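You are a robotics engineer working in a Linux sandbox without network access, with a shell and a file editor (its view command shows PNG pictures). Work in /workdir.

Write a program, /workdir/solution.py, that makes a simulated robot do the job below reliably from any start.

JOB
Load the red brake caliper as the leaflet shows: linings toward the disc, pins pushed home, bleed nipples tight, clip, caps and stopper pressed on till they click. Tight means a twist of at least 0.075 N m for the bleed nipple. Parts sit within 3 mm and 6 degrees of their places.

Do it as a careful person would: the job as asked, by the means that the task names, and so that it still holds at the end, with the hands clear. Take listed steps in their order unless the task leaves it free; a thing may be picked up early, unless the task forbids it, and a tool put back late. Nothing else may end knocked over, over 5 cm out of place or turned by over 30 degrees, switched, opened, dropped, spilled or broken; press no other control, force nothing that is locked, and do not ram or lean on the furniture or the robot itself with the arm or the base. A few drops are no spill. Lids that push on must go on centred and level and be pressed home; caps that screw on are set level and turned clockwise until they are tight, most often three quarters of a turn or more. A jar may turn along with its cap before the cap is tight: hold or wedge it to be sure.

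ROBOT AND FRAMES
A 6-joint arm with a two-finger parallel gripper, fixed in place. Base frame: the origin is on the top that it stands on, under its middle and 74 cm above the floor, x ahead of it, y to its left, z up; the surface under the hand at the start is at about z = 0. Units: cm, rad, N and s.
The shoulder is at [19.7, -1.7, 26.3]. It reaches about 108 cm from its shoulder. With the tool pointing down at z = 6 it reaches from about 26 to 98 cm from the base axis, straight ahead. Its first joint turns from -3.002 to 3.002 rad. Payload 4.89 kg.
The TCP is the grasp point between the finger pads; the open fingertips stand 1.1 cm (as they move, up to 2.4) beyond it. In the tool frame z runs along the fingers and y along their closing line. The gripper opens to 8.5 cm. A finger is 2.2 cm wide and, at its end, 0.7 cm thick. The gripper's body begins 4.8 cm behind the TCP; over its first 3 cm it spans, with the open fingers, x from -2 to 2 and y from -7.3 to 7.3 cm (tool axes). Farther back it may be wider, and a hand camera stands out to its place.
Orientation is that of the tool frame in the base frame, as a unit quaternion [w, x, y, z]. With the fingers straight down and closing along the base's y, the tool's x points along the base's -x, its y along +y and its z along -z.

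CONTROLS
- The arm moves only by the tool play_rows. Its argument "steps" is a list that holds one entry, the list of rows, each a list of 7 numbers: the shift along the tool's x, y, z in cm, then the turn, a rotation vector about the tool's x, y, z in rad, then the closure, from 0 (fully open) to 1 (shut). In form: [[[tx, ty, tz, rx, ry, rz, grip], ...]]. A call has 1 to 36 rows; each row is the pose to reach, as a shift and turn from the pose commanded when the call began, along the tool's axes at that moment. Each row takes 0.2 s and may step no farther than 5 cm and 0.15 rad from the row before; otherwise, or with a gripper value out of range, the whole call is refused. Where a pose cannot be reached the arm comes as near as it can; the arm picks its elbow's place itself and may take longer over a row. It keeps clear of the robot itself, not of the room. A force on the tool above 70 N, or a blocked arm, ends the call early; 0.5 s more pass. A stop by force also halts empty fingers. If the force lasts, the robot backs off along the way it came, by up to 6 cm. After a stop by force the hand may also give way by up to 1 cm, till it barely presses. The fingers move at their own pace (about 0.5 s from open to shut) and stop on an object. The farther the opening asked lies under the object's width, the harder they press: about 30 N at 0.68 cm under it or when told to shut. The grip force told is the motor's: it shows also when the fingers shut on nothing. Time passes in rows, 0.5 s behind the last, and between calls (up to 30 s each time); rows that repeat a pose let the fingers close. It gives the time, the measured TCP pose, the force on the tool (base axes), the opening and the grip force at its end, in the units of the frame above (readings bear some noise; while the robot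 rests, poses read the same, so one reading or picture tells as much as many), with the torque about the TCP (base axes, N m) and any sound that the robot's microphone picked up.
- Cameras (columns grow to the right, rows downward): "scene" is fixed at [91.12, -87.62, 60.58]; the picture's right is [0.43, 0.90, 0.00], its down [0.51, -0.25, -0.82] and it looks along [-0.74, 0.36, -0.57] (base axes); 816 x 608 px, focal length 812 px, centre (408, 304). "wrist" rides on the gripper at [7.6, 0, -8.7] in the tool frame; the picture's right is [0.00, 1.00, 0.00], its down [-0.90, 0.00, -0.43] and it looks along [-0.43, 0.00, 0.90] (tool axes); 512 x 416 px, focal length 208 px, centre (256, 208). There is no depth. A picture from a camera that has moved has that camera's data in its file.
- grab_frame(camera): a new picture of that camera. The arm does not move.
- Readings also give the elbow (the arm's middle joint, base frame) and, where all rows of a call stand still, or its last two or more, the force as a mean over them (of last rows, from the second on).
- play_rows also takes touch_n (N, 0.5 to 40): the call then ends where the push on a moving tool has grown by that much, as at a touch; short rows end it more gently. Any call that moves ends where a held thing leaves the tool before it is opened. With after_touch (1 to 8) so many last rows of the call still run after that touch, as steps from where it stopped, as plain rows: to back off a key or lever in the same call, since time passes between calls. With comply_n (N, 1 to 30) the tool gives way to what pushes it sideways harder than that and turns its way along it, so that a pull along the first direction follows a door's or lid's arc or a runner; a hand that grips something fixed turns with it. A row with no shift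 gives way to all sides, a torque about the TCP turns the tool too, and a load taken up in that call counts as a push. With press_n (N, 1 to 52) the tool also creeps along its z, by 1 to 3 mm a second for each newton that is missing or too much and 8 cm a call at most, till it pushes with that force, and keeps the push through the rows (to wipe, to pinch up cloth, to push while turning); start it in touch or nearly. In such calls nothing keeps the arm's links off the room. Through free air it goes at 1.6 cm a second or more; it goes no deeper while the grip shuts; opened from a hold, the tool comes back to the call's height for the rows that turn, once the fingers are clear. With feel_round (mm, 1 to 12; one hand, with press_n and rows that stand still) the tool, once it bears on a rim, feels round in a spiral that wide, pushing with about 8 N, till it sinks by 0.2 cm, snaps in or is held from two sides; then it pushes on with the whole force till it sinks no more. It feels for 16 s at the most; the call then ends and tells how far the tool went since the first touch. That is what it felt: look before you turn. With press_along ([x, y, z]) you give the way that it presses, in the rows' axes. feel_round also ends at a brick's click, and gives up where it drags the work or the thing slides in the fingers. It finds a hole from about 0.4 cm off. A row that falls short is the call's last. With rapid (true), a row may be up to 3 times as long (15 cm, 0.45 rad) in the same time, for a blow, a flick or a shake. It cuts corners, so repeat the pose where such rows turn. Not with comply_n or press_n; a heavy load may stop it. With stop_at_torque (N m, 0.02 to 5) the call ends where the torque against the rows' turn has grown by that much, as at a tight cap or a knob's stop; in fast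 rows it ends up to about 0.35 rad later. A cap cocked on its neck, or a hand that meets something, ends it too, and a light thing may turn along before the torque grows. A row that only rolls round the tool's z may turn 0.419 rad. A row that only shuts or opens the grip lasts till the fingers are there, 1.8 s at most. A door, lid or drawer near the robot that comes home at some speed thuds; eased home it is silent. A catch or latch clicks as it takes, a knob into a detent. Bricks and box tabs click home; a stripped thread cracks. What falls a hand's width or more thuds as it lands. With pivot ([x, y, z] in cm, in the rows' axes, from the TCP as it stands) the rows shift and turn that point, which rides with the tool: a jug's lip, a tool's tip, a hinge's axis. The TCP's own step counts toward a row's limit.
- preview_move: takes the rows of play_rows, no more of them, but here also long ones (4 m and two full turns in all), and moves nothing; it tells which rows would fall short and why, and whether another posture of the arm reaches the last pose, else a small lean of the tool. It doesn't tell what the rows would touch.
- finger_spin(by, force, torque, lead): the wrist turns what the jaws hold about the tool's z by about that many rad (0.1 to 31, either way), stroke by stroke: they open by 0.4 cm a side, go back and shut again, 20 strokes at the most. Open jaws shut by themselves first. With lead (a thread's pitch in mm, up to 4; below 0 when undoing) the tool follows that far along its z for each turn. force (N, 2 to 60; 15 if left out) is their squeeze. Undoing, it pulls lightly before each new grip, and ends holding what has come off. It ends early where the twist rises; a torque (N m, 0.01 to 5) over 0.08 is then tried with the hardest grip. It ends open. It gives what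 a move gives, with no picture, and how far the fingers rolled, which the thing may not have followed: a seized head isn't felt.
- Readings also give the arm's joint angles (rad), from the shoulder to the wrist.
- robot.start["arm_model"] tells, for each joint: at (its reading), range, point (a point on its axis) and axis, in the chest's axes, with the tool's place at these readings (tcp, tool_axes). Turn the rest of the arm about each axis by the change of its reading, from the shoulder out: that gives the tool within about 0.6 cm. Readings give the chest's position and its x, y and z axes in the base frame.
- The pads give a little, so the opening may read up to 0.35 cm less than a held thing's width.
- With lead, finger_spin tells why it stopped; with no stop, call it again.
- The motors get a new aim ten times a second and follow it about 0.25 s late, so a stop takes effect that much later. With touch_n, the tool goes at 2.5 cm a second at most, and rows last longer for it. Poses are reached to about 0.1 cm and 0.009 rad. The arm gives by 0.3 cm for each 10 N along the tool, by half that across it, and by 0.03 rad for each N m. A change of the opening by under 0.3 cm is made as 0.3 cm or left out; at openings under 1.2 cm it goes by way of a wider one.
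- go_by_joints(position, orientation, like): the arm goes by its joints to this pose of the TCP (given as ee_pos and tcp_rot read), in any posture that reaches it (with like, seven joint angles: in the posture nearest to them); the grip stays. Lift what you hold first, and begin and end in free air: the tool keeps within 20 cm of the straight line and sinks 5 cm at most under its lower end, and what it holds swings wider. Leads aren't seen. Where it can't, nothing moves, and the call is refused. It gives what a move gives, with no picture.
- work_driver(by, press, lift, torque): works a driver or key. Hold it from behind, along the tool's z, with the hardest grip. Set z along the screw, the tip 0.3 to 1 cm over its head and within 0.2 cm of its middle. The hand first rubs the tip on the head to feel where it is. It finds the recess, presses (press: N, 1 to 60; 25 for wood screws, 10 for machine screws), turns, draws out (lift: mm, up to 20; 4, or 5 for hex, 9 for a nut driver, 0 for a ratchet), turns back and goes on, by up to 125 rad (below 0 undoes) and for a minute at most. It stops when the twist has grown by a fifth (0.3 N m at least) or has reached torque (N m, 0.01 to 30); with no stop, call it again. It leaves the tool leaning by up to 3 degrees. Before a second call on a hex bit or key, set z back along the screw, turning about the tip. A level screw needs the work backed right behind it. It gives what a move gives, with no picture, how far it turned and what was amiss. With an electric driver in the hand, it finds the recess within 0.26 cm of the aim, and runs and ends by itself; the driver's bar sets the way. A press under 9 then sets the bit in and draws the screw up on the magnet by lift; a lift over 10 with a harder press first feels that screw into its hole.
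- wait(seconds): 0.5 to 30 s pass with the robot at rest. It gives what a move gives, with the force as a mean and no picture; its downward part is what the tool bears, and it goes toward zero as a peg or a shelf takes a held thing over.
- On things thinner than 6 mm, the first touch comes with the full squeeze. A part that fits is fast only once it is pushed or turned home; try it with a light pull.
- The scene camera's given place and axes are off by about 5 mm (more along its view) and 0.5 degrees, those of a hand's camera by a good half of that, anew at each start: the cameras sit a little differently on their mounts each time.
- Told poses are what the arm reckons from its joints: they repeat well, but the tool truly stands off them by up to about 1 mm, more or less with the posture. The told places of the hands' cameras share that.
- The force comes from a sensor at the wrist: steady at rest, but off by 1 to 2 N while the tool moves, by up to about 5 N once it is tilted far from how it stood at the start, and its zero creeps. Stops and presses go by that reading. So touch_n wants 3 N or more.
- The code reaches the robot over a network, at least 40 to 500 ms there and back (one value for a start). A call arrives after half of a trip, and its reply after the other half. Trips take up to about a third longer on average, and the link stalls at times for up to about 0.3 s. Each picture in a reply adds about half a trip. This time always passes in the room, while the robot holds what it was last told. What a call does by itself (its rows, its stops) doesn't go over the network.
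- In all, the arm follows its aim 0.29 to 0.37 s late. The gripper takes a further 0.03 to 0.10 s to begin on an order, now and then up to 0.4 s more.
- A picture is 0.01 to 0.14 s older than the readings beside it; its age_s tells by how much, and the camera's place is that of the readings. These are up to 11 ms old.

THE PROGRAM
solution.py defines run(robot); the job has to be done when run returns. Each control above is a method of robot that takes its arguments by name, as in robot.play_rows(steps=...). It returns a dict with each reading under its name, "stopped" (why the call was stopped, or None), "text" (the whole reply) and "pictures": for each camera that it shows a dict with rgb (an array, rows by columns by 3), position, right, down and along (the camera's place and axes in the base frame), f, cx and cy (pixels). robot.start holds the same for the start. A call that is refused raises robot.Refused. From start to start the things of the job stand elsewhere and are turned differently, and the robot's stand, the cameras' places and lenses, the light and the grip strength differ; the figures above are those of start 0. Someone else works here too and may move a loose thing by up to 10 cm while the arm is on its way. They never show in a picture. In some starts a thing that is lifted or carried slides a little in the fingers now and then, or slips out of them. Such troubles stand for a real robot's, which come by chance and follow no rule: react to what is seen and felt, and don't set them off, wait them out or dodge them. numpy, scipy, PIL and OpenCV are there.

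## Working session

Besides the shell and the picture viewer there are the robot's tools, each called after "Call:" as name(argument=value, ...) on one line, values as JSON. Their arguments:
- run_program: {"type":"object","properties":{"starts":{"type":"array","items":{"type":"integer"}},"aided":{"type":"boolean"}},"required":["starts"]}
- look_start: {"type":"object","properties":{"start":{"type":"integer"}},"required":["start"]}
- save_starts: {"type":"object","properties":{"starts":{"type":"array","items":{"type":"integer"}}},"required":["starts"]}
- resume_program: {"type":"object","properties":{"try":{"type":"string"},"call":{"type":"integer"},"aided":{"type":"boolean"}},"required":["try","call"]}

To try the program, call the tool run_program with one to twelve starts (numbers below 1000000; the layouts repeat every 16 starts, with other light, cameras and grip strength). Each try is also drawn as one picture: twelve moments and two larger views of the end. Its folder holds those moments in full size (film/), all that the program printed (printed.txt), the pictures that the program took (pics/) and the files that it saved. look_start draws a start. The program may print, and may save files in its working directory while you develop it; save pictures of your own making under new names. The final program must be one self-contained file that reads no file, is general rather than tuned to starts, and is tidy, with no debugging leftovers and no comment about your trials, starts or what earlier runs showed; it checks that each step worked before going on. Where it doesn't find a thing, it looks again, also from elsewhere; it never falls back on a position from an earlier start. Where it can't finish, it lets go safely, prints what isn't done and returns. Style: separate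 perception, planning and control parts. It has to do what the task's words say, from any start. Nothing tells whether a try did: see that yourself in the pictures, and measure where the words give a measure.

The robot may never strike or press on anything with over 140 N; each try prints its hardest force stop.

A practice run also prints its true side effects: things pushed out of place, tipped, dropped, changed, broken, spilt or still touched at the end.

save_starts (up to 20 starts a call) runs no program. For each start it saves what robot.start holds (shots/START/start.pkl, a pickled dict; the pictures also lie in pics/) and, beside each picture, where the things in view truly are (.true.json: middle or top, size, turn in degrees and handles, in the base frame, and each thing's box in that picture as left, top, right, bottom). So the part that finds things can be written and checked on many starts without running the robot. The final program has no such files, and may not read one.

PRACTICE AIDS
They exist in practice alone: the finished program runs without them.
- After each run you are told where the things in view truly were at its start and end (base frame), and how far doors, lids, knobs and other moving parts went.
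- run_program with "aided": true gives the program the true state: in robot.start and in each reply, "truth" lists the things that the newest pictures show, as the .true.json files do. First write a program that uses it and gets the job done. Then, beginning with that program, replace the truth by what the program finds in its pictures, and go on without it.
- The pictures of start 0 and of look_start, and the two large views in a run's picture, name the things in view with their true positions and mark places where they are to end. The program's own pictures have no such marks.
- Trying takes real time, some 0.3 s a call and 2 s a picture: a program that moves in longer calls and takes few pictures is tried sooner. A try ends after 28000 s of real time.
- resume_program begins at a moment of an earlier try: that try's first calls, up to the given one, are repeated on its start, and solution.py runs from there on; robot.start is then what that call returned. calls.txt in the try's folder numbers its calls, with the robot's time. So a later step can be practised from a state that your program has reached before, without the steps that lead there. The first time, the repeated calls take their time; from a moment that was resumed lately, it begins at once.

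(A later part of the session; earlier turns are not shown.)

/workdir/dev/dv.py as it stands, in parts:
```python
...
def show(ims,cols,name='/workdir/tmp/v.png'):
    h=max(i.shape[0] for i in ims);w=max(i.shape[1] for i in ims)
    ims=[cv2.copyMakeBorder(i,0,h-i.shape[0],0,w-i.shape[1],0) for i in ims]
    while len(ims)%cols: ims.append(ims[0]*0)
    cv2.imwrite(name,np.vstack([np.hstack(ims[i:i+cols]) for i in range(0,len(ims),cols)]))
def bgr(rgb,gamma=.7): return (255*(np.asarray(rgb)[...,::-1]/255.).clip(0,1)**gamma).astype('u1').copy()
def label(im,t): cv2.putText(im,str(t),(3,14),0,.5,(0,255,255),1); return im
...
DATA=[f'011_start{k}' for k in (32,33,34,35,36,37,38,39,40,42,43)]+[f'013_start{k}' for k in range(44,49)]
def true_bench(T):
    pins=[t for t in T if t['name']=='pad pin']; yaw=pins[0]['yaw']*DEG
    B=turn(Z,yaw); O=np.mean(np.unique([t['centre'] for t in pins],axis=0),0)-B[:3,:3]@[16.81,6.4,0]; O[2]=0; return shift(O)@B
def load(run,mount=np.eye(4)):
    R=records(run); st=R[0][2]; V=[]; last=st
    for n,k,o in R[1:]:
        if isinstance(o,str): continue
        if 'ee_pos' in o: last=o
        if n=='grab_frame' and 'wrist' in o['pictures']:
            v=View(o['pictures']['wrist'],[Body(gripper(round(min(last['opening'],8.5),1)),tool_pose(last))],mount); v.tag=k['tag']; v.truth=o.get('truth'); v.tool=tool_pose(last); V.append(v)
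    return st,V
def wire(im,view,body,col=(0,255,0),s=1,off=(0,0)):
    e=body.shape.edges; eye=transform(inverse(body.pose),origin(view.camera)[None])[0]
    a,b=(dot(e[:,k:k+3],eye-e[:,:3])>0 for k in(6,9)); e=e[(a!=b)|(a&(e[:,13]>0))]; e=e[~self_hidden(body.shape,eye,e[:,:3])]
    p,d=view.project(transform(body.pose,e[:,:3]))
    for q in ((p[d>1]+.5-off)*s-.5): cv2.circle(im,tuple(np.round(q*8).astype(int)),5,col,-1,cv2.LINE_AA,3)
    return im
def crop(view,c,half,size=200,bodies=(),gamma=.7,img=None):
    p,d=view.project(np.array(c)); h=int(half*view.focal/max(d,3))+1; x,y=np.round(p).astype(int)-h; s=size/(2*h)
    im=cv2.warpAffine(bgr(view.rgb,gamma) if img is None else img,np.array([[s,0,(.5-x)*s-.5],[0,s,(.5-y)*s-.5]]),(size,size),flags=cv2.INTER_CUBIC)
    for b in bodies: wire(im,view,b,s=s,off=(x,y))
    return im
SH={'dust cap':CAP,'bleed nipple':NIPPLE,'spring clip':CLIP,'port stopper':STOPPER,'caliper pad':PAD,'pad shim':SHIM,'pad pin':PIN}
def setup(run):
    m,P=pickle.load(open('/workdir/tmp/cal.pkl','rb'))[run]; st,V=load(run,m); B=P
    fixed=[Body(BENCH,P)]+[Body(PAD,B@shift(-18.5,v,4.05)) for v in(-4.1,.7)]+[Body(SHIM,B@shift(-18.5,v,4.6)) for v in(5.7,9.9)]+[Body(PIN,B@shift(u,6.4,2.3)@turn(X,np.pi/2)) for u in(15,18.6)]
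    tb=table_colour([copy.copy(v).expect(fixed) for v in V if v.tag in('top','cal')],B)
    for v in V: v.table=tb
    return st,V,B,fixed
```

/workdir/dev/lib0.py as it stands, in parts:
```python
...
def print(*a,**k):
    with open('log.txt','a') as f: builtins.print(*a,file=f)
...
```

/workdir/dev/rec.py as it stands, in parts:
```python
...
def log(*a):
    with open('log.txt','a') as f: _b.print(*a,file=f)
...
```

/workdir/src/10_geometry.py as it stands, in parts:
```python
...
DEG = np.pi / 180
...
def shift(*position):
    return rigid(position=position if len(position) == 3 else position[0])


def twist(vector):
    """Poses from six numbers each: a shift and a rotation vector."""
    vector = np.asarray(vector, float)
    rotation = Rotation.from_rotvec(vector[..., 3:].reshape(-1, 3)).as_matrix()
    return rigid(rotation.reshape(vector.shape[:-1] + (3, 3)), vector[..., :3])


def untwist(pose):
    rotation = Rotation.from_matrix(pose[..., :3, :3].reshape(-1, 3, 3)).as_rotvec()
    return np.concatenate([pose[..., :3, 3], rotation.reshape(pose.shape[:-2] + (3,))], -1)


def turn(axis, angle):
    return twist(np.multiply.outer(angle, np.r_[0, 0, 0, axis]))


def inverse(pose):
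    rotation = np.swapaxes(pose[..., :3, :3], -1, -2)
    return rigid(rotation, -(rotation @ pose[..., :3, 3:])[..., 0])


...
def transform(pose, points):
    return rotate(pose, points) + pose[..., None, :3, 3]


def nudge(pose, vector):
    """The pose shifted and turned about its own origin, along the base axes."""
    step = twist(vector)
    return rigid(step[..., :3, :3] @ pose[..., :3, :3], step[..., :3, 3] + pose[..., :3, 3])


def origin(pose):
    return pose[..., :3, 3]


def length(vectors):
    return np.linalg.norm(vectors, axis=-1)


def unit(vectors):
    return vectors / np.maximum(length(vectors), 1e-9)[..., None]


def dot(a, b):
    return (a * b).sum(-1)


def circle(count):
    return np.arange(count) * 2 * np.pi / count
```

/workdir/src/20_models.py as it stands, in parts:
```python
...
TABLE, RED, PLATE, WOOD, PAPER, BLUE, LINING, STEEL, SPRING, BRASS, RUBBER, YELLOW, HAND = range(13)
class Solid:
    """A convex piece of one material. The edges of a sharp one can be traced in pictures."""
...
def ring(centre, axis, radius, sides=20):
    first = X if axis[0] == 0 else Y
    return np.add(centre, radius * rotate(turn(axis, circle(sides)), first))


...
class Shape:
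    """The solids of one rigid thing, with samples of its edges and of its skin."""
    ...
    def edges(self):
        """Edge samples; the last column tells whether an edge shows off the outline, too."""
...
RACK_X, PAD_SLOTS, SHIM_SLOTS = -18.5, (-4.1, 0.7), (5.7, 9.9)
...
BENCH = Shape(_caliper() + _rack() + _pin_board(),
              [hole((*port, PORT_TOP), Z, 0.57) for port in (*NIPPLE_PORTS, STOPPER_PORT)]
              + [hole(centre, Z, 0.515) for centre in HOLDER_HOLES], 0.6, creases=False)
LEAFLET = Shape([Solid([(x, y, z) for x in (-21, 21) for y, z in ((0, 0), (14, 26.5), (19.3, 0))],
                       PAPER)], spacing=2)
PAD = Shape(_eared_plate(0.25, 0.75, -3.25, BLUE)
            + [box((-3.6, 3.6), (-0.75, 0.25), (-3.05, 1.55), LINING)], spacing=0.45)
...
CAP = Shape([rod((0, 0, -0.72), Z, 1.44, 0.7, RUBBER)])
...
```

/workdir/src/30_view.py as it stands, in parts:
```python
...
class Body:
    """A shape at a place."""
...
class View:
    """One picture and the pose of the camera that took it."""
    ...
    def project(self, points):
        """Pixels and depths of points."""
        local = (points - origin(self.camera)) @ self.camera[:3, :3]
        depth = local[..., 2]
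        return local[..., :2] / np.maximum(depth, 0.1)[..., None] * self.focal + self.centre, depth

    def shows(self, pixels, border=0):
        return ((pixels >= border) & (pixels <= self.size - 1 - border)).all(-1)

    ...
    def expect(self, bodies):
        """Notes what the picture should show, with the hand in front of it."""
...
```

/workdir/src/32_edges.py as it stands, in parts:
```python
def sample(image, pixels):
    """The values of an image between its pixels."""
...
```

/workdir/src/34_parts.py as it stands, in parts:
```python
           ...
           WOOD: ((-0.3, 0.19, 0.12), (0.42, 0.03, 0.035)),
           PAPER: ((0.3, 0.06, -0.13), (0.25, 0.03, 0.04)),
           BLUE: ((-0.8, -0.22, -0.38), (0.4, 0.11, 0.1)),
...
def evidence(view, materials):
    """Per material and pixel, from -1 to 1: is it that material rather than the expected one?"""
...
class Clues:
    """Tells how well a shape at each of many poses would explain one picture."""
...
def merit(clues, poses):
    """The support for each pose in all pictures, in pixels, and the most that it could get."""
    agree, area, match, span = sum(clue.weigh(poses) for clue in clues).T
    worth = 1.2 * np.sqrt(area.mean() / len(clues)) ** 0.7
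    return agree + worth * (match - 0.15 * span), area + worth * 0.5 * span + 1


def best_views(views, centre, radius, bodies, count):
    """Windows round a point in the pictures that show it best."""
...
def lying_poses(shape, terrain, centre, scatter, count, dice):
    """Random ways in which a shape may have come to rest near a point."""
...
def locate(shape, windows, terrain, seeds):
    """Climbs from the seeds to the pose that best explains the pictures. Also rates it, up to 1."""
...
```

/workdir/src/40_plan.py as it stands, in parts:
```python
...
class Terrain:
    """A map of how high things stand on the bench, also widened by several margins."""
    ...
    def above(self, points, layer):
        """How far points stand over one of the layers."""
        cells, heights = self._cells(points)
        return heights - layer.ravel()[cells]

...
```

```bash
cd /workdir && cat >> src/34_parts.py <<'E'
def right_way_round(cap, windows):
    """Turns a cap's pose so that its open end is where the pictures show a dark middle."""
    vote = 0
    for view in windows:
        facing = unit(origin(view.camera) - origin(cap)) @ cap[:3, 2]
        middle, rim = (np.median(sample(view.tone.mean(-1), view.project(transform(
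            cap, ring(0.72 * np.sign(facing) * Z, Z, radius)))[0])) + 3 for radius in (0.15, 0.56))
        vote += (abs(facing) > 0.25) * facing * np.log(middle / rim / 0.62)
    return cap if vote >= 0 else cap @ turn(X, np.pi)


def sightings(shape, views, bodies, terrain, count):
    """The spots on the bench where most pictures agree on a part's colours."""
    cell = 0.3
    grid = np.moveaxis(np.mgrid[-38:36:cell, -29:30:cell, :1], 0, -1)[:, :, 0]
    spots = transform(bodies[0].pose, grid)
    spots[..., 2] -= terrain.above(spots, terrain.height)
    spots = spots + np.array([0.3, 0.9])[:, None, None, None] * Z
    votes, weights = 0, 0.3
    for view in views:
        view = copy.copy(view).expect(bodies)
        pixels, depths = view.project(spots)
        seen = view.shows(pixels, 2) & (sample(view.depth * (view.off_hand > 2), pixels) > depths - 0.3)
        weight = seen * np.minimum(25 / np.maximum(depths, 1), 2)
        colours = np.max(evidence(view, [solid.material for solid in shape.solids]), 0)
        votes, weights = votes + weight * sample(colours, pixels), weights + weight
    support = np.maximum((votes / weights).max(0) + 0.3, 0) ** 2 * (spots[0, ..., 2] < 11)
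    support = ndimage.gaussian_filter(support * (weights[0] > 0.5), 0.3 * shape.radius / cell)
    peaks = support * (support == ndimage.maximum_filter(support, int(1.5 * shape.radius / cell)))
    order = np.argsort(-peaks, axis=None)[:count]
    return spots[1].reshape(-1, 3)[order[peaks.ravel()[order] > 0.04]]


def examine(shape, views, bodies, terrain, spot, scatter, known=()):
    """The best fit of a part near a spot, and its rating."""
    windows = best_views(views, spot, shape.radius + 2.5 * scatter + 0.5, bodies, 4)
    if not windows:
        return None, 0
    seeds = lying_poses(shape, terrain, spot, scatter, 1500, np.random.default_rng(0))
    pose, rating = locate(shape, windows, terrain, np.array([*known, *seeds]))
    return (right_way_round(pose, windows) if shape is CAP else pose), rating


E
cat > src/36_bench.py <<'E'
def spot_bench(view):
    """The bench's pose in a picture from afar, found by its red body and its two wooden boards."""
    red, green, blue = cv2.split(np.log(cv2.GaussianBlur(np.float32(view.rgb), (0, 0), 1) + 12))
    is_red = red - np.maximum(green, blue) > 0.45
    is_wood = ~is_red & (red - green > 0.09) & (green - blue > 0.13)
    is_dark = ~is_red & ~is_wood & (green < np.median(green) - 0.3)
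    masks = cv2.GaussianBlur(np.float32(np.dstack([is_red, is_wood, is_dark])), (0, 0), 1)
    skin = BENCH.skin[::7]
    kinds = (skin[:, 6:] == (RED, WOOD, PLATE)) * np.array([1, 0.6, 0.6])

    def rate(poses):
        eyes = transform(inverse(poses), origin(view.camera)[None])
        facing = np.maximum(dot(unit(eyes - skin[:, :3]), skin[:, 3:6]), 0) * (skin[:, 2] > 0.1)
        pixels = view.project(transform(poses, skin[:, :3]))[0]
        hits = sample(masks, pixels) * view.shows(pixels)[..., None]
        return dot(facing, dot(hits, kinds)) / (facing @ kinds.sum(1))

    _, _, stats, centres = cv2.connectedComponentsWithStats(np.uint8(is_red))
    rays = view.rays(centres[1:][np.argsort(-stats[1:, cv2.CC_STAT_AREA])[:6]])
    rays = rays[rays[:, 2] < -0.1]
    if not len(rays):
        return None, 0
    places = (origin(view.camera) + rays * (4 - view.camera[2, 3]) / rays[:, 2:]) * (1, 1, 0)
    poses = (shift(places)[:, None] @ turn(Z, circle(36))).reshape(-1, 4, 4)
    dice = np.random.default_rng(0)
    for stride in np.geomspace(2.5, 0.15, 10):
        poses = poses[np.argsort(-rate(poses))[:10]]
        steps = stride * dice.normal(size=(10, 20, 6)) * (1, 1, 0, 0, 0, 0.05)
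        poses = np.r_[poses, nudge(poses[:, None], steps).reshape(-1, 4, 4)]
    ratings = rate(poses)
    return poses[ratings.argmax()], ratings.max()


def spot_leaflet(views, bench):
    """The leaflet's pose: its white page stands where the table or its things do not show."""
    spots = transform(bench.pose, np.mgrid[-40:40:0.5, 8:34:0.5, :1].reshape(3, -1).T)
    votes, weights = 0, 0.01
    for view in views:
        view = copy.copy(view).expect([bench])
        pixels = view.project(spots)[0]
        cols, rows = np.clip(pixels, 0, view.size - 1).astype(int).T
        seen = view.shows(pixels) & (view.material[rows, cols] == TABLE)
        votes = votes + seen * (evidence(view, [PAPER])[0][rows, cols] > 0)
        weights = weights + seen
    return spots, votes / weights


E
cat > dev/t_scene.py <<'E'
from dv import *
import json
ims=[]
for d in sorted(glob.glob('/workdir/shots/*/start.pkl')):
    st=pickle.load(open(d,'rb')); k=d.split('/')[-2]
    T=sum((json.load(open(f'/workdir/shots/{k}/pics/000_{c}.true.json'))['things'] for c in('scene','wrist')),[])
    t0=time.time(); v=View(st['pictures']['scene']); p,q=spot_bench(v); t=time.time()-t0
    try: B=true_bench(T); e=untwist(inverse(B)@p)[[0,1,5]]*[1,1,57]
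    except Exception as x: e=None
    p2,q2=spot_bench(View(st['pictures']['wrist']))
    print(k,'%.2f %.1fs'%(q,t),e.round(1) if e is not None else '', 'wrist %.2f'%q2, '' if p2 is None else (untwist(inverse(p)@p2)[[0,1,5]]*[1,1,57]).round(),end=' | ')
E
cd dev; python3 t_scene.py | sed 's/  */ /g'
```

```text
0 0.70 0.4s [ 0.2 -0.7 -0.5] wrist 0.66 [-0. 1. 0.] | 1 0.67 0.3s [0.3 0.7 0.7] wrist 0.52 [ 6. 45. -144.] | 10 0.75 0.4s [0.2 0.3 0.1] wrist 0.52 [ -0. -0. -176.] | 11 0.80 0.3s [-0.7 0.2 -0.4] wrist 0.68 [ 1. -1. 0.] | 12 0.45 0.4s [0.6 0.6 1.2] wrist 0.36 [ -1. -0. -178.] | 13 0.85 0.4s [ 0.5 0.8 -0.3] wrist 0.59 [-1. -0. -1.] | 14 0.68 0.4s [0.5 1. 0. ] wrist 0.74 [-0. -1. -0.] | 15 0.79 0.4s [-0.4 0.3 -0.8] wrist 0.73 [ 0. 0. -1.] | 2 0.55 0.4s [ 1.2 0.1 -176.4] wrist 0.55 [ 1. 0. -1.] | 3 0.58 0.3s [-1.4 -0.2 1.1] wrist 0.50 [1. 1. 1.] | 4 0.78 0.4s [ 0.7 -0.2 -0.8] wrist 0.68 [-1. 0. 1.] | 48 0.65 0.3s [-0.3 -0.4 -0.6] wrist 0.48 [ 0. -1. -164.] | 49 0.76 0.4s [ 0.7 -1.3 -0.5] wrist 0.83 [-1. 1. -1.] | 5 0.79 0.3s [ 1.3 0.4 -0.5] wrist 0.68 [-1. -1. 1.] | 50 0.75 0.4s [-0.4 -0.6 -0.3] wrist 0.62 [ -0. -0. -170.] | 53 0.74 0.4s [1. 1. 0.1] wrist 0.59 [-1. -1. -1.] | 54 0.78 0.3s [-0.1 -0.1 -0.7] wrist 0.71 [ 0. -0. 2.] | 55 0.72 0.3s [ 0.5 0.3 -0.5] wrist 0.69 [-1. -0. 1.] | 56 0.69 0.4s [0.9 0.4 0.1] wrist 0.12 [ 54. 15. -118.] | 57 0.63 0.3s [-0. -0.4 -0.1] wrist 0.23 [ 65. 3. 162.] | 6 0.81 0.4s [ 0.7 -0.1 -0.4] wrist 0.80 [-1. -0. 0.] | 60 0.71 0.4s [ 1.2 0.2 -0.3] wrist 0.69 [-1. -0. -1.] | 62 0.73 0.4s [-0.2 -0.5 -0.2] wrist 0.75 [-0. 0. 0.] | 64 0.71 0.3s [ 0.5 -1. 0. ] wrist 0.36 [ -0. 2. -177.] | 69 0.80 0.4s [0. 0. 0.9] wrist 0.14 [ 2. -5. 48.] | 7 0.68 0.4s [1.4 1. 0.3] wrist 0.57 [-2. -1. -5.] | 70 0.77 0.3s [-0.9 0.7 -0.5] wrist 0.67 [ 1. -0.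 -0.] | 71 0.70 0.3s [ 0.4 -0.6 -1.1] wrist 0.60 [0. 1. 2.] | 72 0.67 0.4s [ 0. -0.5 0.1] wrist 0.74 [-0. 0. -1.] | 73 0.43 0.4s [ 0.5 0.2 178.9] wrist 0.47 [ 0. 0. 174.] | 76 0.71 0.4s [0.1 0.9 0.7] wrist 0.77 [-0. -1. -1.] | 78 0.72 0.3s [-0.6 -0.5 -0.1] wrist 0.46 [1. 1. 0.] | 8 0.55 0.3s [ 0.3 0.2 -177.2] wrist 0.75 [ 0. 0. 177.] | 88 0.79 0.3s [-0.6 0.5 0.4] wrist 0.64 [-0. -0. -2.] | 89 0.44 0.3s [ -0.2 -0.3 178.9] wrist 0.13 [-57. -8. 22.] | 9 0.75 0.3s [0.4 1.1 0.4] wrist 0.67 [-1. -1. -1.] | 
```

```bash
cd /workdir && cat > src/36_bench.py <<'E'
def slide_to_best(rate, poses):
    """Slides and turns poses on the table toward the best rating."""
    dice = np.random.default_rng(0)
    for stride in np.geomspace(2.5, 0.15, 10):
        poses = poses[np.argsort(-rate(poses))[:10]]
        steps = stride * dice.normal(size=(10, 20, 6)) * (1, 1, 0, 0, 0, 0.04)
        poses = np.r_[poses, nudge(poses[:, None], steps).reshape(-1, 4, 4)]
    ratings = rate(poses)
    return poses[ratings.argmax()], ratings.max()


def spot_bench(view):
    """The bench's pose in a picture from afar, found by its colours, and a rating up to 1."""
    red, green, blue = cv2.split(np.log(cv2.GaussianBlur(np.float32(view.rgb), (0, 0), 1) + 12))
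    is_red, is_blue = red - np.maximum(green, blue) > 0.45, blue - red > 0.25
    is_wood = ~is_red & (red - green > 0.09) & (green - blue > 0.13)
    is_dark = ~is_red & ~is_wood & (green < np.median(green) - 0.3)
    is_blue = cv2.dilate(np.uint8(is_blue), np.ones((7, 7), np.uint8))
    masks = cv2.GaussianBlur(np.float32(np.dstack([is_red, is_wood, is_dark, is_blue])), (0, 0), 1)
    skin = np.concatenate([BENCH.skin[::7]] + [PAD.skin[::9] + (RACK_X, y, 4, 0, 0, 0, 0)
                                               for y in PAD_SLOTS])
    kinds = (skin[:, 6:] == (RED, WOOD, PLATE, BLUE)) * np.array([1, 0.6, 0.6, 1.5])

    def rate(poses):
        eyes = transform(inverse(poses), origin(view.camera)[None])
        facing = np.maximum(dot(unit(eyes - skin[:, :3]), skin[:, 3:6]), 0) * (skin[:, 2] > 0.1)
        pixels = view.project(transform(poses, skin[:, :3]))[0]
        hits = sample(masks, pixels) * view.shows(pixels)[..., None]
        return dot(facing, dot(hits, kinds)) / (facing @ kinds.sum(1))

    _, _, stats, centres = cv2.connectedComponentsWithStats(np.uint8(is_red))
    rays = view.rays(centres[1:][np.argsort(-stats[1:, cv2.CC_STAT_AREA])[:6]])
    rays = rays[rays[:, 2] < -0.1]
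    if not len(rays):
        return None, 0
    places = (origin(view.camera) + rays * (4 - view.camera[2, 3]) / rays[:, 2:]) * (1, 1, 0)
    pose, rating = slide_to_best(rate, (shift(places)[:, None] @ turn(Z, circle(36))).reshape(-1, 4, 4))
    other, other_rating = slide_to_best(rate, np.tile(pose @ turn(Z, np.pi), (10, 1, 1)))
    return (pose, rating) if rating > other_rating else (other, other_rating)


def spot_leaflet(views, bench):
    """The pose of the leaflet, which stands behind the caliper."""
    clues = [Clues(copy.copy(view).expect([bench]), LEAFLET) for view in views]
    grid = np.mgrid[-20:21:4, 12:30:2, :1, :1, :1, -0.3:0.31:0.1].reshape(6, -1).T
    return slide_to_best(lambda poses: merit(clues, poses)[0], bench.pose @ twist(grid))[0]


E
cat > dev/t_v.py <<'E'
from dv import *
ims=[]
for run in DATA:
    st,V,B,fixed=setup(run); t0=time.time()
    p,q=spot_bench(V[0]); e=untwist(inverse(B)@p)[[0,1,5]]*[1,1,57]
    L=spot_leaflet(V[:1],fixed[0]); l=inverse(B)@L
    L2=spot_leaflet([v for v in V if v.tag in('top','survey')],fixed[0]); l2=inverse(B)@L2
    lf=[t for v in V for t in v.truth or [] if t['name']=='caliper leaflet']
    tr=untwist(inverse(L2)@shift(*lf[0]['centre'][:2],0)@turn(Z,lf[0]['yaw']*DEG))[[0,1,5]]*[1,1,57] if lf else None
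    print(run[-2:],'%.2f'%q,e.round(1),(untwist(l)[[0,1,5]]*[1,1,57]).round(1),(untwist(l2)[[0,1,5]]*[1,1,57]).round(1),tr,'%.1fs'%(time.time()-t0))
    if len(ims)<6:
        v=max(V,key=lambda v:v.shows(v.project(transform(L2,LEAFLET.edges[:,:3]))[0]).sum()); ims+=[wire(bgr(v.rgb),v,Body(LEAFLET,L2),(255,0,0))]
        s=View(st['pictures']['scene']); ims+=[cv2.resize(wire(bgr(s.rgb),s,Body(LEAFLET,L2),(255,0,0)),(558,416))]
show(ims,3)
E
cd dev; python3 t_v.py | sed 's/  */ /g'; python3 t_scene.py | tr '|' '\n' | awk '{print $1,$2}' | sort -k2 | head -4;  python3 t_scene.py | tr '|' '\n' | grep -E '17[0-9]\.[0-9]'
```

```text
32 0.72 [-0.2 -0.1 -0.1] [15.3 19.3 -8.1] [17.7 2.3 20.7] [ 3.125 28.843 -22.653] 1.6s
33 0.74 [-0.1 -0.1 -0.5] [ 8.6 17.7 -14.7] [ -3.9 -1.6 -13.9] [-3.768 31.117 7.885] 1.6s
34 0.77 [-0.1 -0.1 0.1] [-2.1 14.7 13.1] [-16.2 1.3 -19.4] [ 2.893 30.576 15.465] 1.6s
35 0.74 [-0. -0.1 0.1] [-4. 16.2 11.3] [-17. 5.8 -31. ] [-2.249 26.432 28.012] 1.5s
36 0.73 [-0. -0. -0.2] [ 3.7 20.9 1.2] [-10.6 0.2 -15.7] [ 6.229 32.898 16.739] 1.6s
37 0.69 [-0. -0.2 -0.4] [-0.5 21.7 1.1] [11.3 4.4 29.7] [ 2.997 29.097 -28.653] 1.6s
38 0.73 [-0.1 -0.1 -0.4] [21.7 20.6 1.4] [ 9.1 4.4 19.7] [ 12.19 22.689 -17.633] 1.5s
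39 0.76 [-0.1 -0.1 0.1] [-7.5 15.8 18.3] [11.7 4.1 28.4] [ -5.593 33.333 -29.423] 1.4s
40 0.69 [-0.1 -0.3 1.1] [21. 19.4 -5.5] [13.8 8.4 16.1] [ 4.05 21.886 -13.127] 1.5s
42 0.72 [-0.1 -0. -0.2] [ 6.2 19.3 -5. ] [14.2 8.7 18.7] [ -9.739 25.348 -23.584] 1.4s
43 0.73 [-0.1 -0.1 -0.2] [-4.2 12.7 4.4] [ -6.4 4.8 -10.7] [-2.744 20.859 2.735] 1.4s
44 0.70 [-0.2 -0.1 -0.2] [-0.6 20.2 0.8] [22.6 3. 27.5] [ -9.442 34.941 -26.426] 1.5s
45 0.63 [-0. -0.1 0.9] [-3.4 16.6 21.3] [-16.6 1.4 -10.4] [ 1.635 26.608 4.518] 1.6s
46 0.62 [-0.2 0. 0.9] [-6. 13.8 16.2] [18. 2.4 7.4] [-23.386 26.631 -1.334] 1.4s
47 0.71 [-0. -0.1 -0.2] [ 9.9 19.3 -3.2] [ -9.8 2.7 -23.3] [-1.277 28.427 20.379] 1.5s
48 0.66 [-0.1 -0.2 -0.4] [18.2 19.2 -7.5] [14.2 2.1 16.2] [ 4.375 28.287 -18.19 ] 1.5s
 
73 0.44
89 0.45
12 0.48
```

```bash
cd /workdir/dev && cat > t_v.py <<'E'
from dv import *
ims=[]
for run in DATA[1:4]:
    st,V,B,fixed=setup(run)
    lf=[t for v in V for t in v.truth or [] if t['name']=='caliper leaflet']; print(lf[0])
    L=shift(*lf[0]['centre'][:2],0)@turn(Z,lf[0]['yaw']*DEG)@shift(0,-9.65,0)
    v=max(V,key=lambda v:v.shows(v.project(transform(L,LEAFLET.edges[:,:3]))[0]).sum()); ims+=[wire(bgr(v.rgb),v,Body(LEAFLET,L),(255,0,0))]
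    v.expect(fixed); ims+=[cv2.cvtColor(np.uint8(127+127*evidence(v,[PAPER])[0]),cv2.COLOR_GRAY2BGR)]
    s=View(st['pictures']['scene']); ims+=[cv2.resize(wire(bgr(s.rgb),s,Body(LEAFLET,L),(255,0,0)),(558,416))]
    x=[]
    for v in V:
        v.expect(fixed+[Body(LEAFLET,L)]); x.append(v.rgb[v.material==PAPER][::20])
    l=np.log(np.concatenate(x)/v.table+.08); f=np.c_[l.mean(1),l[:,0]-l[:,1],l[:,1]-l[:,2]]; print(*[np.percentile(f[:,i],[10,25,50,75,90]).round(2) for i in range(3)])
show(ims,3)
E
python3 t_v.py
```

```text
{'name': 'caliper leaflet', 'centre': [55.3, 67.2, 13.3], 'size': [42.0, 19.3, 26.5], 'yaw': -96.0, 'tilt': 0, 'foot_top_z': [0.0, 26.5]}
[-0.81 -0.3   0.19  0.37  0.45] [0.05 0.06 0.07 0.08 0.4 ] [-0.09 -0.07 -0.06 -0.05 -0.03]
{'name': 'caliper leaflet', 'centre': [54.9, 70.1, 13.3], 'size': [42.0, 19.3, 26.5], 'yaw': -94.0, 'tilt': 0, 'foot_top_z': [0.0, 26.5]}
[-0.8  -0.18  0.31  0.41  0.48] [0.06 0.08 0.08 0.09 0.24] [-0.08 -0.07 -0.06 -0.05 -0.03]
{'name': 'caliper leaflet', 'centre': [55.5, 62.3, 13.3], 'size': [42.0, 19.3, 26.5], 'yaw': -93.0, 'tilt': 0, 'foot_top_z': [0.0, 26.5]}
[-0.96 -0.31  0.23  0.37  0.46] [0.05 0.07 0.08 0.09 0.22] [-0.09 -0.08 -0.07 -0.06 -0.03]
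```

View /workdir/tmp/v.png

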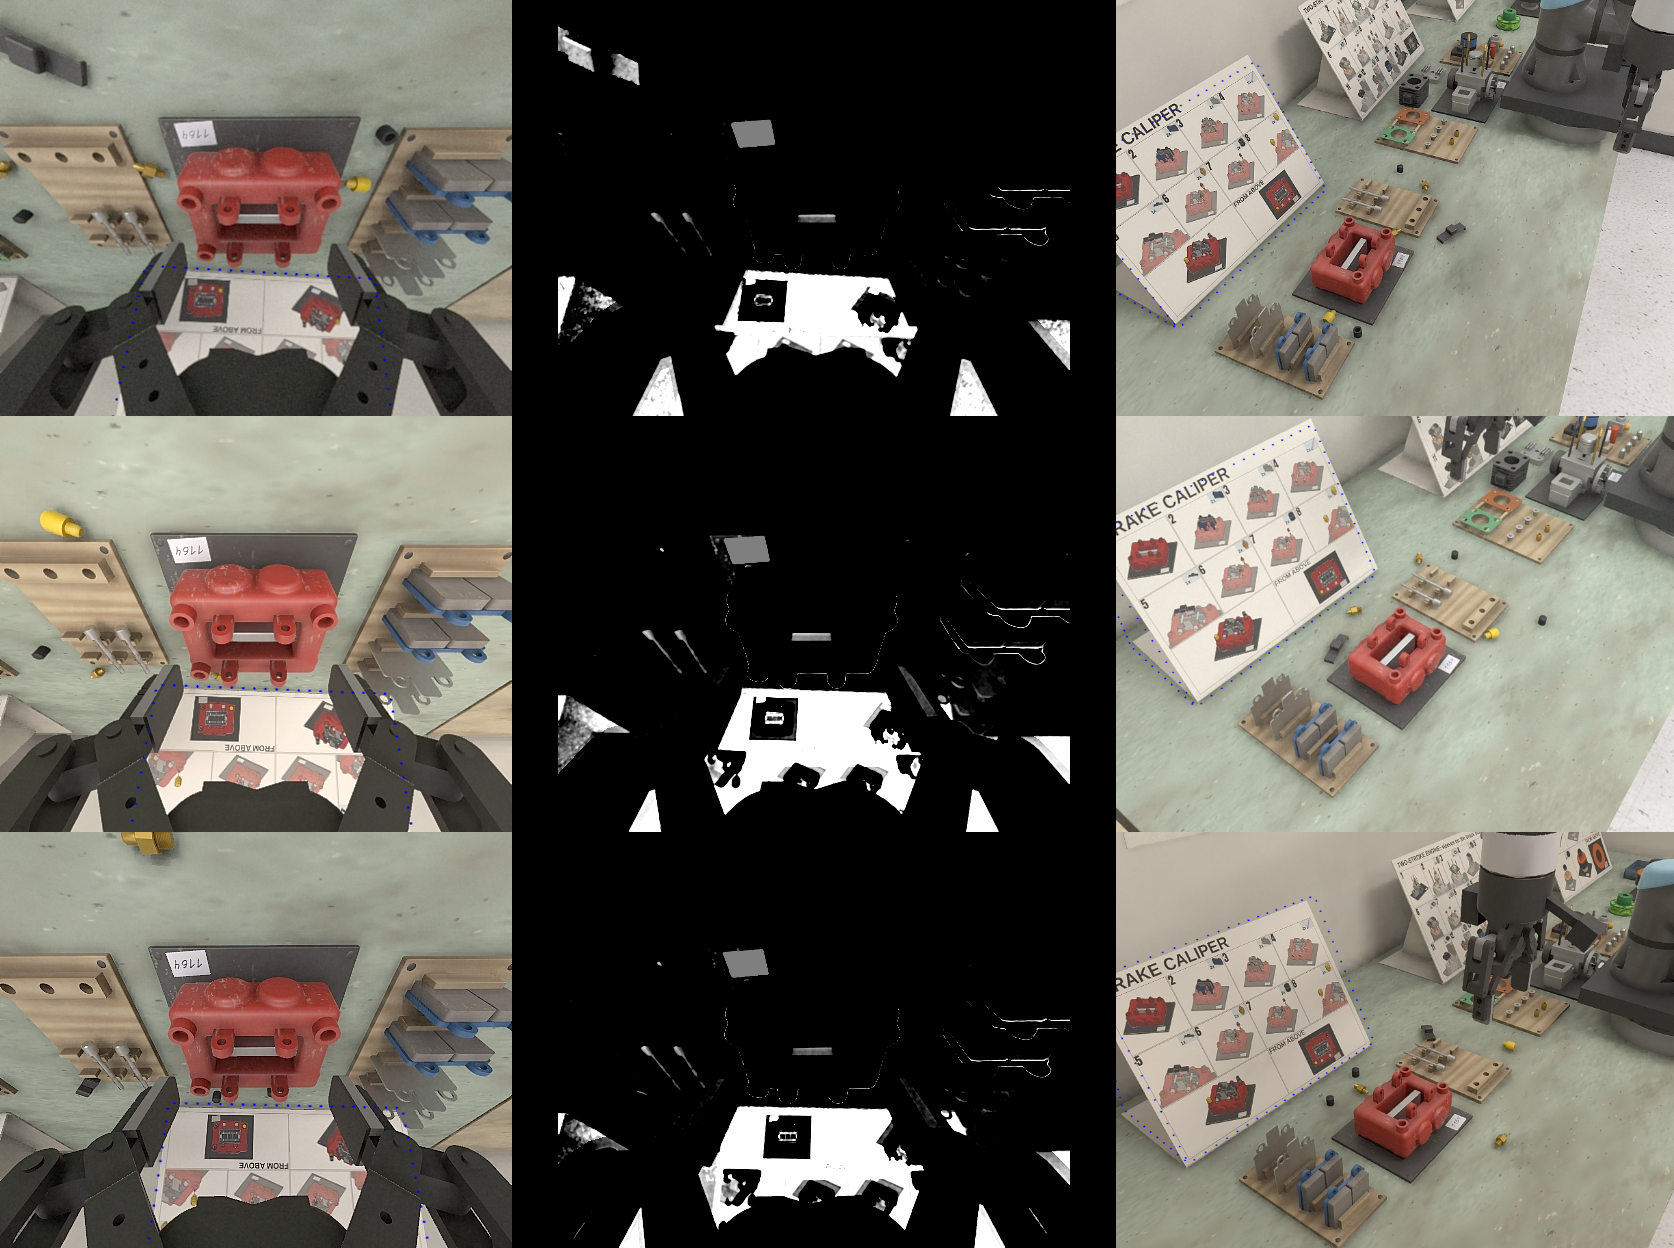

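```bash
cd /workdir && python3 - <<'E'
s=open('src/36_bench.py').read()
a=s.index('def spot_leaflet')
s=s[:a]+'''def spot_leaflet(views, bench):
    """The leaflet's pose behind the caliper: white within the rim of its page, and not beyond."""
    pairs = []
    for inset in (0.4, 1.2, 3):
        pairs += [(inset * PAGE + x * X, x * X - inset * Y) for x in range(-20, 21, 2)]
        pairs += [(up * PAGE + side * (21 - inset) * X, up * PAGE + side * (21 + inset) * X)
                  for up in (1, 3, 5, 7) for side in (-1, 1)]
    points, signs = np.reshape(pairs, (-1, 3)), np.tile([1, -1], len(pairs))
    views = [copy.copy(view).expect([bench]) for view in views]
    whites = [np.maximum(evidence(view, [PAPER])[0], 0) for view in views]

    def rate(poses):
        total = 0
        for view, white in zip(views, whites):
            pixels, depths = view.project(transform(poses, points))
            seen = view.shows(pixels) & (sample(view.depth, pixels) > depths - 2)
            both = np.repeat(seen[:, ::2] & seen[:, 1::2], 2, axis=1)
            total = total + (both * sample(white, pixels)) @ signs
        return total

    grid = np.mgrid[-16:17:4, 12:28:1.5, :1, :1, :1, -0.3:0.31:0.1].reshape(6, -1).T
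    return slide_to_best(rate, bench.pose @ twist(grid))[0]


'''
open('src/36_bench.py','w').write(s)
s=open('src/20_models.py').read()
s=s.replace('''LEAFLET = Shape([Solid([(x, y, z) for x in (-21, 21) for y, z in ((0, 0), (14, 26.5), (19.3, 0))],
                       PAPER)], spacing=2)''','''LEAFLET = Shape([Solid([(x, y, z) for x in (-21, 21) for y, z in ((0, 0), (14, 26.5), (19.3, 0))],
                       PAPER)], spacing=2)
PAGE = unit(np.array([0, 14, 26.5]))''')
open('src/20_models.py','w').write(s)
s=open('src/34_parts.py').read()
s=s.replace("PAPER: ((0.3, 0.06, -0.13), (0.25, 0.03, 0.04))","PAPER: ((0.3, 0.07, -0.09), (0.25, 0.025, 0.04))")
open('src/34_parts.py','w').write(s)
E
cat > dev/t_v.py <<'E'
from dv import *
out={}
for run in DATA:
    st,V,B,fixed=setup(run); t0=time.time()
    L=spot_leaflet(V[:1],fixed[0])
    L2=spot_leaflet([v for v in V if v.tag in('top','survey','cal')],fixed[0]); out[run]=L2
    lf=[t for v in V for t in v.truth or [] if t['name']=='caliper leaflet']
    T=B@inverse(true_bench(st['truth']))@shift(*lf[0]['centre'][:2],0)@turn(Z,lf[0]['yaw']*DEG)@shift(0,-9.65,0)
    print(run[-2:],*[(untwist(inverse(T)@l)[[0,1,5]]*[1,1,57]).round(1) for l in(L,L2)],'%.1fs'%(time.time()-t0))
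pickle.dump(out,open('/workdir/tmp/leaf.pkl','wb'))
E
cat > dev/t_find.py <<'E'
from dv import *
LF=pickle.load(open('/workdir/tmp/leaf.pkl','rb'))
for run in DATA:
    st,V,B,fixed=setup(run); T=B@inverse(true_bench(st['truth'])); t0=time.time()
    vs=[v for v in V if v.tag in('cal','survey')]; bodies=fixed+[Body(LEAFLET,LF[run])]
    tr={(t['name'],tuple(t['centre'])) for v in vs for t in v.truth or []}; o=[]
    for n,k in(('spring clip',1),('port stopper',1),('bleed nipple',2),('dust cap',2)):
        sh=SH[n]; ter=Terrain(B,bodies); R=[]
        for s in sightings(sh,vs,bodies,ter,k+3):
            p,q=examine(sh,vs,bodies,ter,s,.25*sh.radius)
            if p is not None: R.append((q,p))
        R.sort(key=lambda r:-r[0]); C=[transform(T,np.array([c]))[0] for m,c in tr if m==n]
        o.append(n[-4:]+' '+' '.join('%.2f%s'%(q,'*' if min([length(origin(p)-c) for c in C]+[9])<.5 else '') for q,p in R))
        bodies=bodies+[Body(sh,p) for q,p in R[:k]]
    print(run[-2:],' | '.join(o),'%.1fs'%(time.time()-t0))
E
cd dev; python3 t_v.py | sed 's/  */ /g'; python3 t_find.py
```

```text
32 [-0.3 0.2 0.8] [-0. -0. 0.3] 0.9s
33 [2.3 0.1 0.5] [-0.1 0.2 0.3] 1.0s
34 [-1.1 0.1 0.9] [0. 0.1 0.2] 0.9s
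35 [0.1 0.1 0.6] [0.1 0.1 0.5] 1.0s
36 [0.2 0.2 0.5] [0.1 0.1 0.1] 0.9s
37 [3.7 0.2 0. ] [-0. 0. 0.1] 0.9s
38 [ 0.2 -0. 0.1] [-0.1 -0. -0.1] 0.9s
39 [0.3 0.1 0.1] [0.4 0.1 0.1] 0.9s
40 [-0.2 0.4 1.3] [-0.4 0.3 0.4] 1.0s
42 [4.1 0.1 0.2] [ 0. 0. -0.2] 0.9s
43 [14.1 0. -1. ] [ 0. -0. 0.] 1.0s
44 [0.2 0.1 0.2] [ 0.2 0. -0.2] 1.0s
45 [0.3 0.3 0.1] [-0. 0. -0.] 1.0s
46 [ 0.3 0.3 -0.1] [ 0.1 0.1 -0.1] 1.0s
47 [-2.1 0.2 0.3] [-0.1 0.1 -0.1] 0.9s
48 [-0.4 0.2 0.4] [ 0. -0. 0.1] 0.9s
32 clip 0.58* 0.27 0.12 0.08 | pper 0.59* 0.13 0.05 -0.55 | pple 0.40* 0.33* -0.52 -0.61 |  cap 0.55* 0.51* 0.31 0.18 0.08 7.0s
33 clip 0.52 0.47* 0.46 0.37 | pper 0.58* 0.10 0.05 0.00 | pple 0.44* 0.34* 0.26 0.00 -0.50 |  cap 0.52 0.45 0.17 0.16 0.13 6.8s
34 clip 0.52* 0.48 0.31 0.00 | pper 0.92 0.63* 0.15 0.11 | pple 0.84 0.46* 0.41* 0.21 0.00 |  cap 0.58* 0.25 0.18 0.17 0.11 6.4s
35 clip 0.46* 0.36 0.24 0.18 | pper 0.58* 0.12 0.06 0.00 | pple 0.56* 0.42* 0.25 0.00 |  cap 0.72* 0.39 0.38 0.19 0.18 6.1s
36 clip 1.13 0.55* 0.52 0.00 | pper 0.57* 0.54 0.15 0.02 | pple 0.81 0.41* 0.28* 0.00 |  cap 0.60* 0.47 0.44 0.39 0.09 6.9s
37 clip 0.64* 0.62 0.43 0.03 | pper 0.61* 0.11 0.00 -0.14 | pple 0.53* 0.35* 0.00 -0.27 |  cap 0.64* 0.63* 0.20 0.18 0.11 7.1s
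38 clip 0.75 0.59* 0.47 0.16 | pper 0.67* 0.08 0.00 -0.01 | pple 0.46* 0.43* 0.00 0.00 |  cap 0.63* 0.55 0.54 0.51 0.13 6.8s
39 clip 0.54 0.50* 0.07 -0.29 | pper 0.59* 0.06 0.00 -0.05 | pple 0.55 0.36* 0.32* -0.32 |  cap 0.48 0.42 0.15 0.15 0.08 7.4s
40 clip 0.51* 0.29 0.27 0.04 | pper 0.55* 0.13 0.04 0.00 | pple 0.47* 0.34* 0.13 0.00 -0.34 |  cap 0.39 0.35 0.29 0.23 0.16 6.3s
42 clip 0.52* 0.42 0.36 0.10 | pper 0.61* 0.12 0.02 0.00 | pple 0.47* 0.44* 0.00 -0.45 |  cap 0.39* 0.17 0.09 0.04 -0.00 6.0s
43 clip 0.44* 0.43 0.31 0.00 | pper 0.56* 0.06 0.00 -0.49 | pple 0.43* 0.24* 0.00 -0.46 |  cap 0.57* 0.48* 0.18 0.16 0.13 6.6s
44 clip 0.35 0.28* 0.15 0.13 | pper 0.63* 0.21 0.13 0.04 | pple 0.40* 0.37* 0.00 -0.25 |  cap 0.49 0.19 0.09 0.06 0.06 6.0s
45 clip 0.70 0.62* 0.31 0.18 | pper 0.56* 0.19 -0.13 -0.44 | pple 0.38* 0.34* 0.00 -0.56 |  cap 0.54* 0.38 0.20 0.10 -0.60 6.1s
46 clip 0.62 0.58* 0.20 0.13 | pper 0.68* 0.15 -0.11 | pple 0.44* 0.36* -0.47 |  cap 0.59* 0.53* 0.51 0.19 0.11 5.3s
47 clip 0.53* 0.50 0.45 0.44 | pper 0.66* 0.14 0.08 0.00 | pple 0.46* 0.44* 0.00 0.00 |  cap 0.63* 0.56* 0.18 0.15 0.10 5.9s
48 clip 0.58* 0.35 0.18 0.00 | pper 0.60* 0.17 0.10 0.09 | pple 0.43* 0.35* -0.40 -0.41 |  cap 0.51* 0.47 0.33 0.11 0.04 5.8s
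```

```bash
cd /workdir/dev && cat > t_find.py <<'E'
from dv import *
LF=pickle.load(open('/workdir/tmp/leaf.pkl','rb')); ims=[]
for run in DATA:
    st,V,B,fixed=setup(run); T=B@inverse(true_bench(st['truth'])); t0=time.time()
    vs=[v for v in V if v.tag in('cal','survey')]; bodies=fixed+[Body(LEAFLET,LF[run])]
    tr={(t['name'],tuple(t['centre'])) for v in vs for t in v.truth or []}; o=[]
    for n,k in(('spring clip',1),('port stopper',1),('bleed nipple',2),('dust cap',2)):
        sh=SH[n]; ter=Terrain(B,bodies); R=[]
        for s in sightings(sh,vs,bodies,ter,k+3):
            p,q=examine(sh,vs,bodies,ter,s,.25*sh.radius)
            if p is not None: R.append((q,p))
        R.sort(key=lambda r:-r[0]); C=[transform(T,np.array([c]))[0] for m,c in tr if m==n]
        good=[min([length(origin(p)-c) for c in C]+[9])<.5 for q,p in R]
        o.append(n[-4:]+' '+' '.join('%.2f%s'%(q,'*'*int(g)) for (q,p),g in zip(R,good)))
        for (q,p),g in zip(R,good):
            if q>.3 and not g and len(ims)<60:
                W=best_views(vs,origin(p),5,bodies,1)
                if W: ims.append(label(crop(W[0],origin(p),5,160,[Body(sh,p)]),run[-2:]+' %.0f,%.0f,%.0f '%tuple(origin(inverse(B)@p))+'%.2f'%q))
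        bodies=bodies+[Body(sh,p) for q,p in R[:k]]
    print(run[-2:],' | '.join(o),'%.1fs'%(time.time()-t0))
if ims: show(ims,10)
E
python3 t_find.py > /dev/null
```

```text
(no output)
```

View /workdir/tmp/v.png

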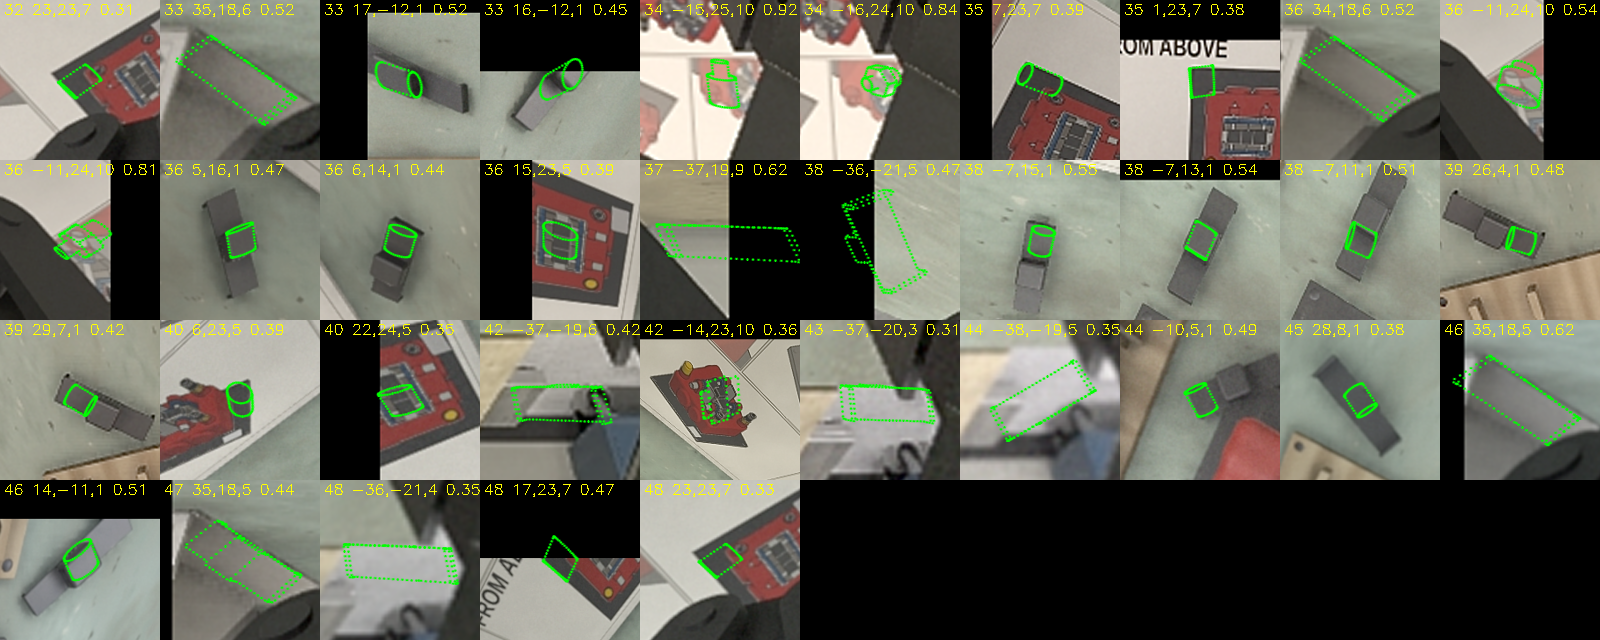

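```bash
cd /workdir && python3 - <<'E'
s=open('src/34_parts.py').read()
s=s.replace('''np.mgrid[-38:36:cell, -29:30:cell, :1]''','''np.mgrid[-34:34.5:cell, -28:30:cell, :1]''')
s=s.replace('''    spots[..., 2] -= terrain.above(spots, terrain.height)
    spots = spots +''','''    spots[..., 2] -= terrain.above(spots, terrain.height)
    allowed = np.ones(spots.shape[:2], bool)
    for leaflet in (body for body in bodies if body.shape is LEAFLET):
        across, behind, _ = np.moveaxis(transform(inverse(leaflet.pose), spots), -1, 0)
        allowed = behind < np.clip(np.abs(across) - 21.5, 0, 8) - 0.3
    allowed &= (np.abs(grid[..., 0]) < 31) | (grid[..., 1] < 16)
    spots = spots +''')
s=s.replace('''    support = np.maximum((votes / weights).max(0) + 0.3, 0) ** 2 * (spots[0, ..., 2] < 11)
    support = ndimage.gaussian_filter(support * (weights[0] > 0.5), 0.3 * shape.radius / cell)
''','''    support = np.maximum((votes / weights).max(0) + 0.3, 0) ** 2 * allowed * (weights[0] > 1)
    support = ndimage.gaussian_filter(support, 0.3 * shape.radius / cell) * allowed
''')
s=s.replace('''area + worth * 0.5 * span + 1
''','''area + worth * 0.5 * span + 150
''')
open('src/34_parts.py','w').write(s)
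E
cd dev; python3 t_find.py
```

```text
32 clip 0.61* 0.00 -0.14 -0.32 | pper 0.58* 0.14 0.01 | pple 0.39* 0.30* |  cap 0.50* 0.46* -0.01 -0.04 -0.17 7.1s
33 clip 0.47* 0.01 -0.01 -0.56 | pper 0.56* 0.10 0.06 | pple 0.43* 0.31* |  cap 0.52* 0.45* 0.05 -0.01 -0.15 7.0s
34 clip 0.51* 0.11 -0.11 -0.28 | pper 0.61* 0.15 0.11 | pple 0.44* 0.40* |  cap 0.54* 0.50* 0.00 -0.01 -0.14 6.0s
35 clip 0.54* 0.07 -0.01 -0.17 | pper 0.58* 0.12 0.08 | pple 0.53* 0.40* |  cap 0.68* 0.67* -0.04 -0.10 -0.16 6.0s
36 clip 0.54* 0.00 -0.06 -0.50 | pper 0.50* 0.11 -0.00 | pple 0.44* 0.27* |  cap 0.53* 0.46* -0.03 -0.03 -0.29 6.2s
37 clip 0.63* 0.00 -0.18 -0.45 | pper 0.55* 0.10 -0.12 | pple 0.50* 0.32* |  cap 0.60* 0.59* 0.04 -0.01 -0.14 6.1s
38 clip 0.59* 0.05 0.02 -0.23 | pper 0.65* 0.10 0.01 | pple 0.41* 0.38* |  cap 0.59* 0.36* 0.01 -0.06 -0.31 6.2s
39 clip 0.49* -0.01 -0.26 -0.31 | pper 0.57* 0.08 -0.02 | pple 0.35* 0.34* |  cap 0.60* 0.57* -0.20 -0.24 -0.40 6.5s
40 clip 0.52* 0.05 0.01 -0.10 | pper 0.51* 0.12 0.06 | pple 0.45* 0.35* -0.31 |  cap 0.66* 0.37* 0.24 0.08 -0.05 6.6s
42 clip 0.51* 0.07 0.07 -0.32 | pper 0.59* 0.10 0.02 | pple 0.44* 0.41* |  cap 0.49* 0.36* 0.22 0.11 0.01 5.8s
43 clip 0.44* 0.05 -0.30 -0.34 | pper 0.56* 0.07 -0.28 | pple 0.33* 0.22* -0.40 |  cap 0.54* 0.45* 0.00 -0.02 -0.28 5.4s
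44 clip 0.26* 0.01 -0.21 -0.35 | pper 0.59* 0.18 0.11 | pple 0.40* 0.35* |  cap 0.57* 0.47* 0.29 -0.13 -0.15 5.1s
45 clip 0.61* 0.08 0.04 -0.29 | pper 0.54* 0.18 -0.15 | pple 0.35* 0.32* |  cap 0.49* 0.40* 0.00 -0.15 -0.34 5.6s
46 clip 0.58* 0.05 -0.06 -0.52 | pper 0.67* 0.12 -0.13 | pple 0.43* 0.35* |  cap 0.56* 0.50* 0.16 0.06 0.01 5.8s
47 clip 0.53* -0.01 -0.21 -0.51 | pper 0.63* 0.14 0.08 | pple 0.43* 0.42* |  cap 0.59* 0.52* 0.00 0.00 -0.28 5.0s
48 clip 0.56* -0.04 -0.04 -0.05 | pper 0.57* 0.10 0.07 | pple 0.42* 0.34* |  cap 0.49* 0.47* 0.14 0.01 0.00 4.7s
```

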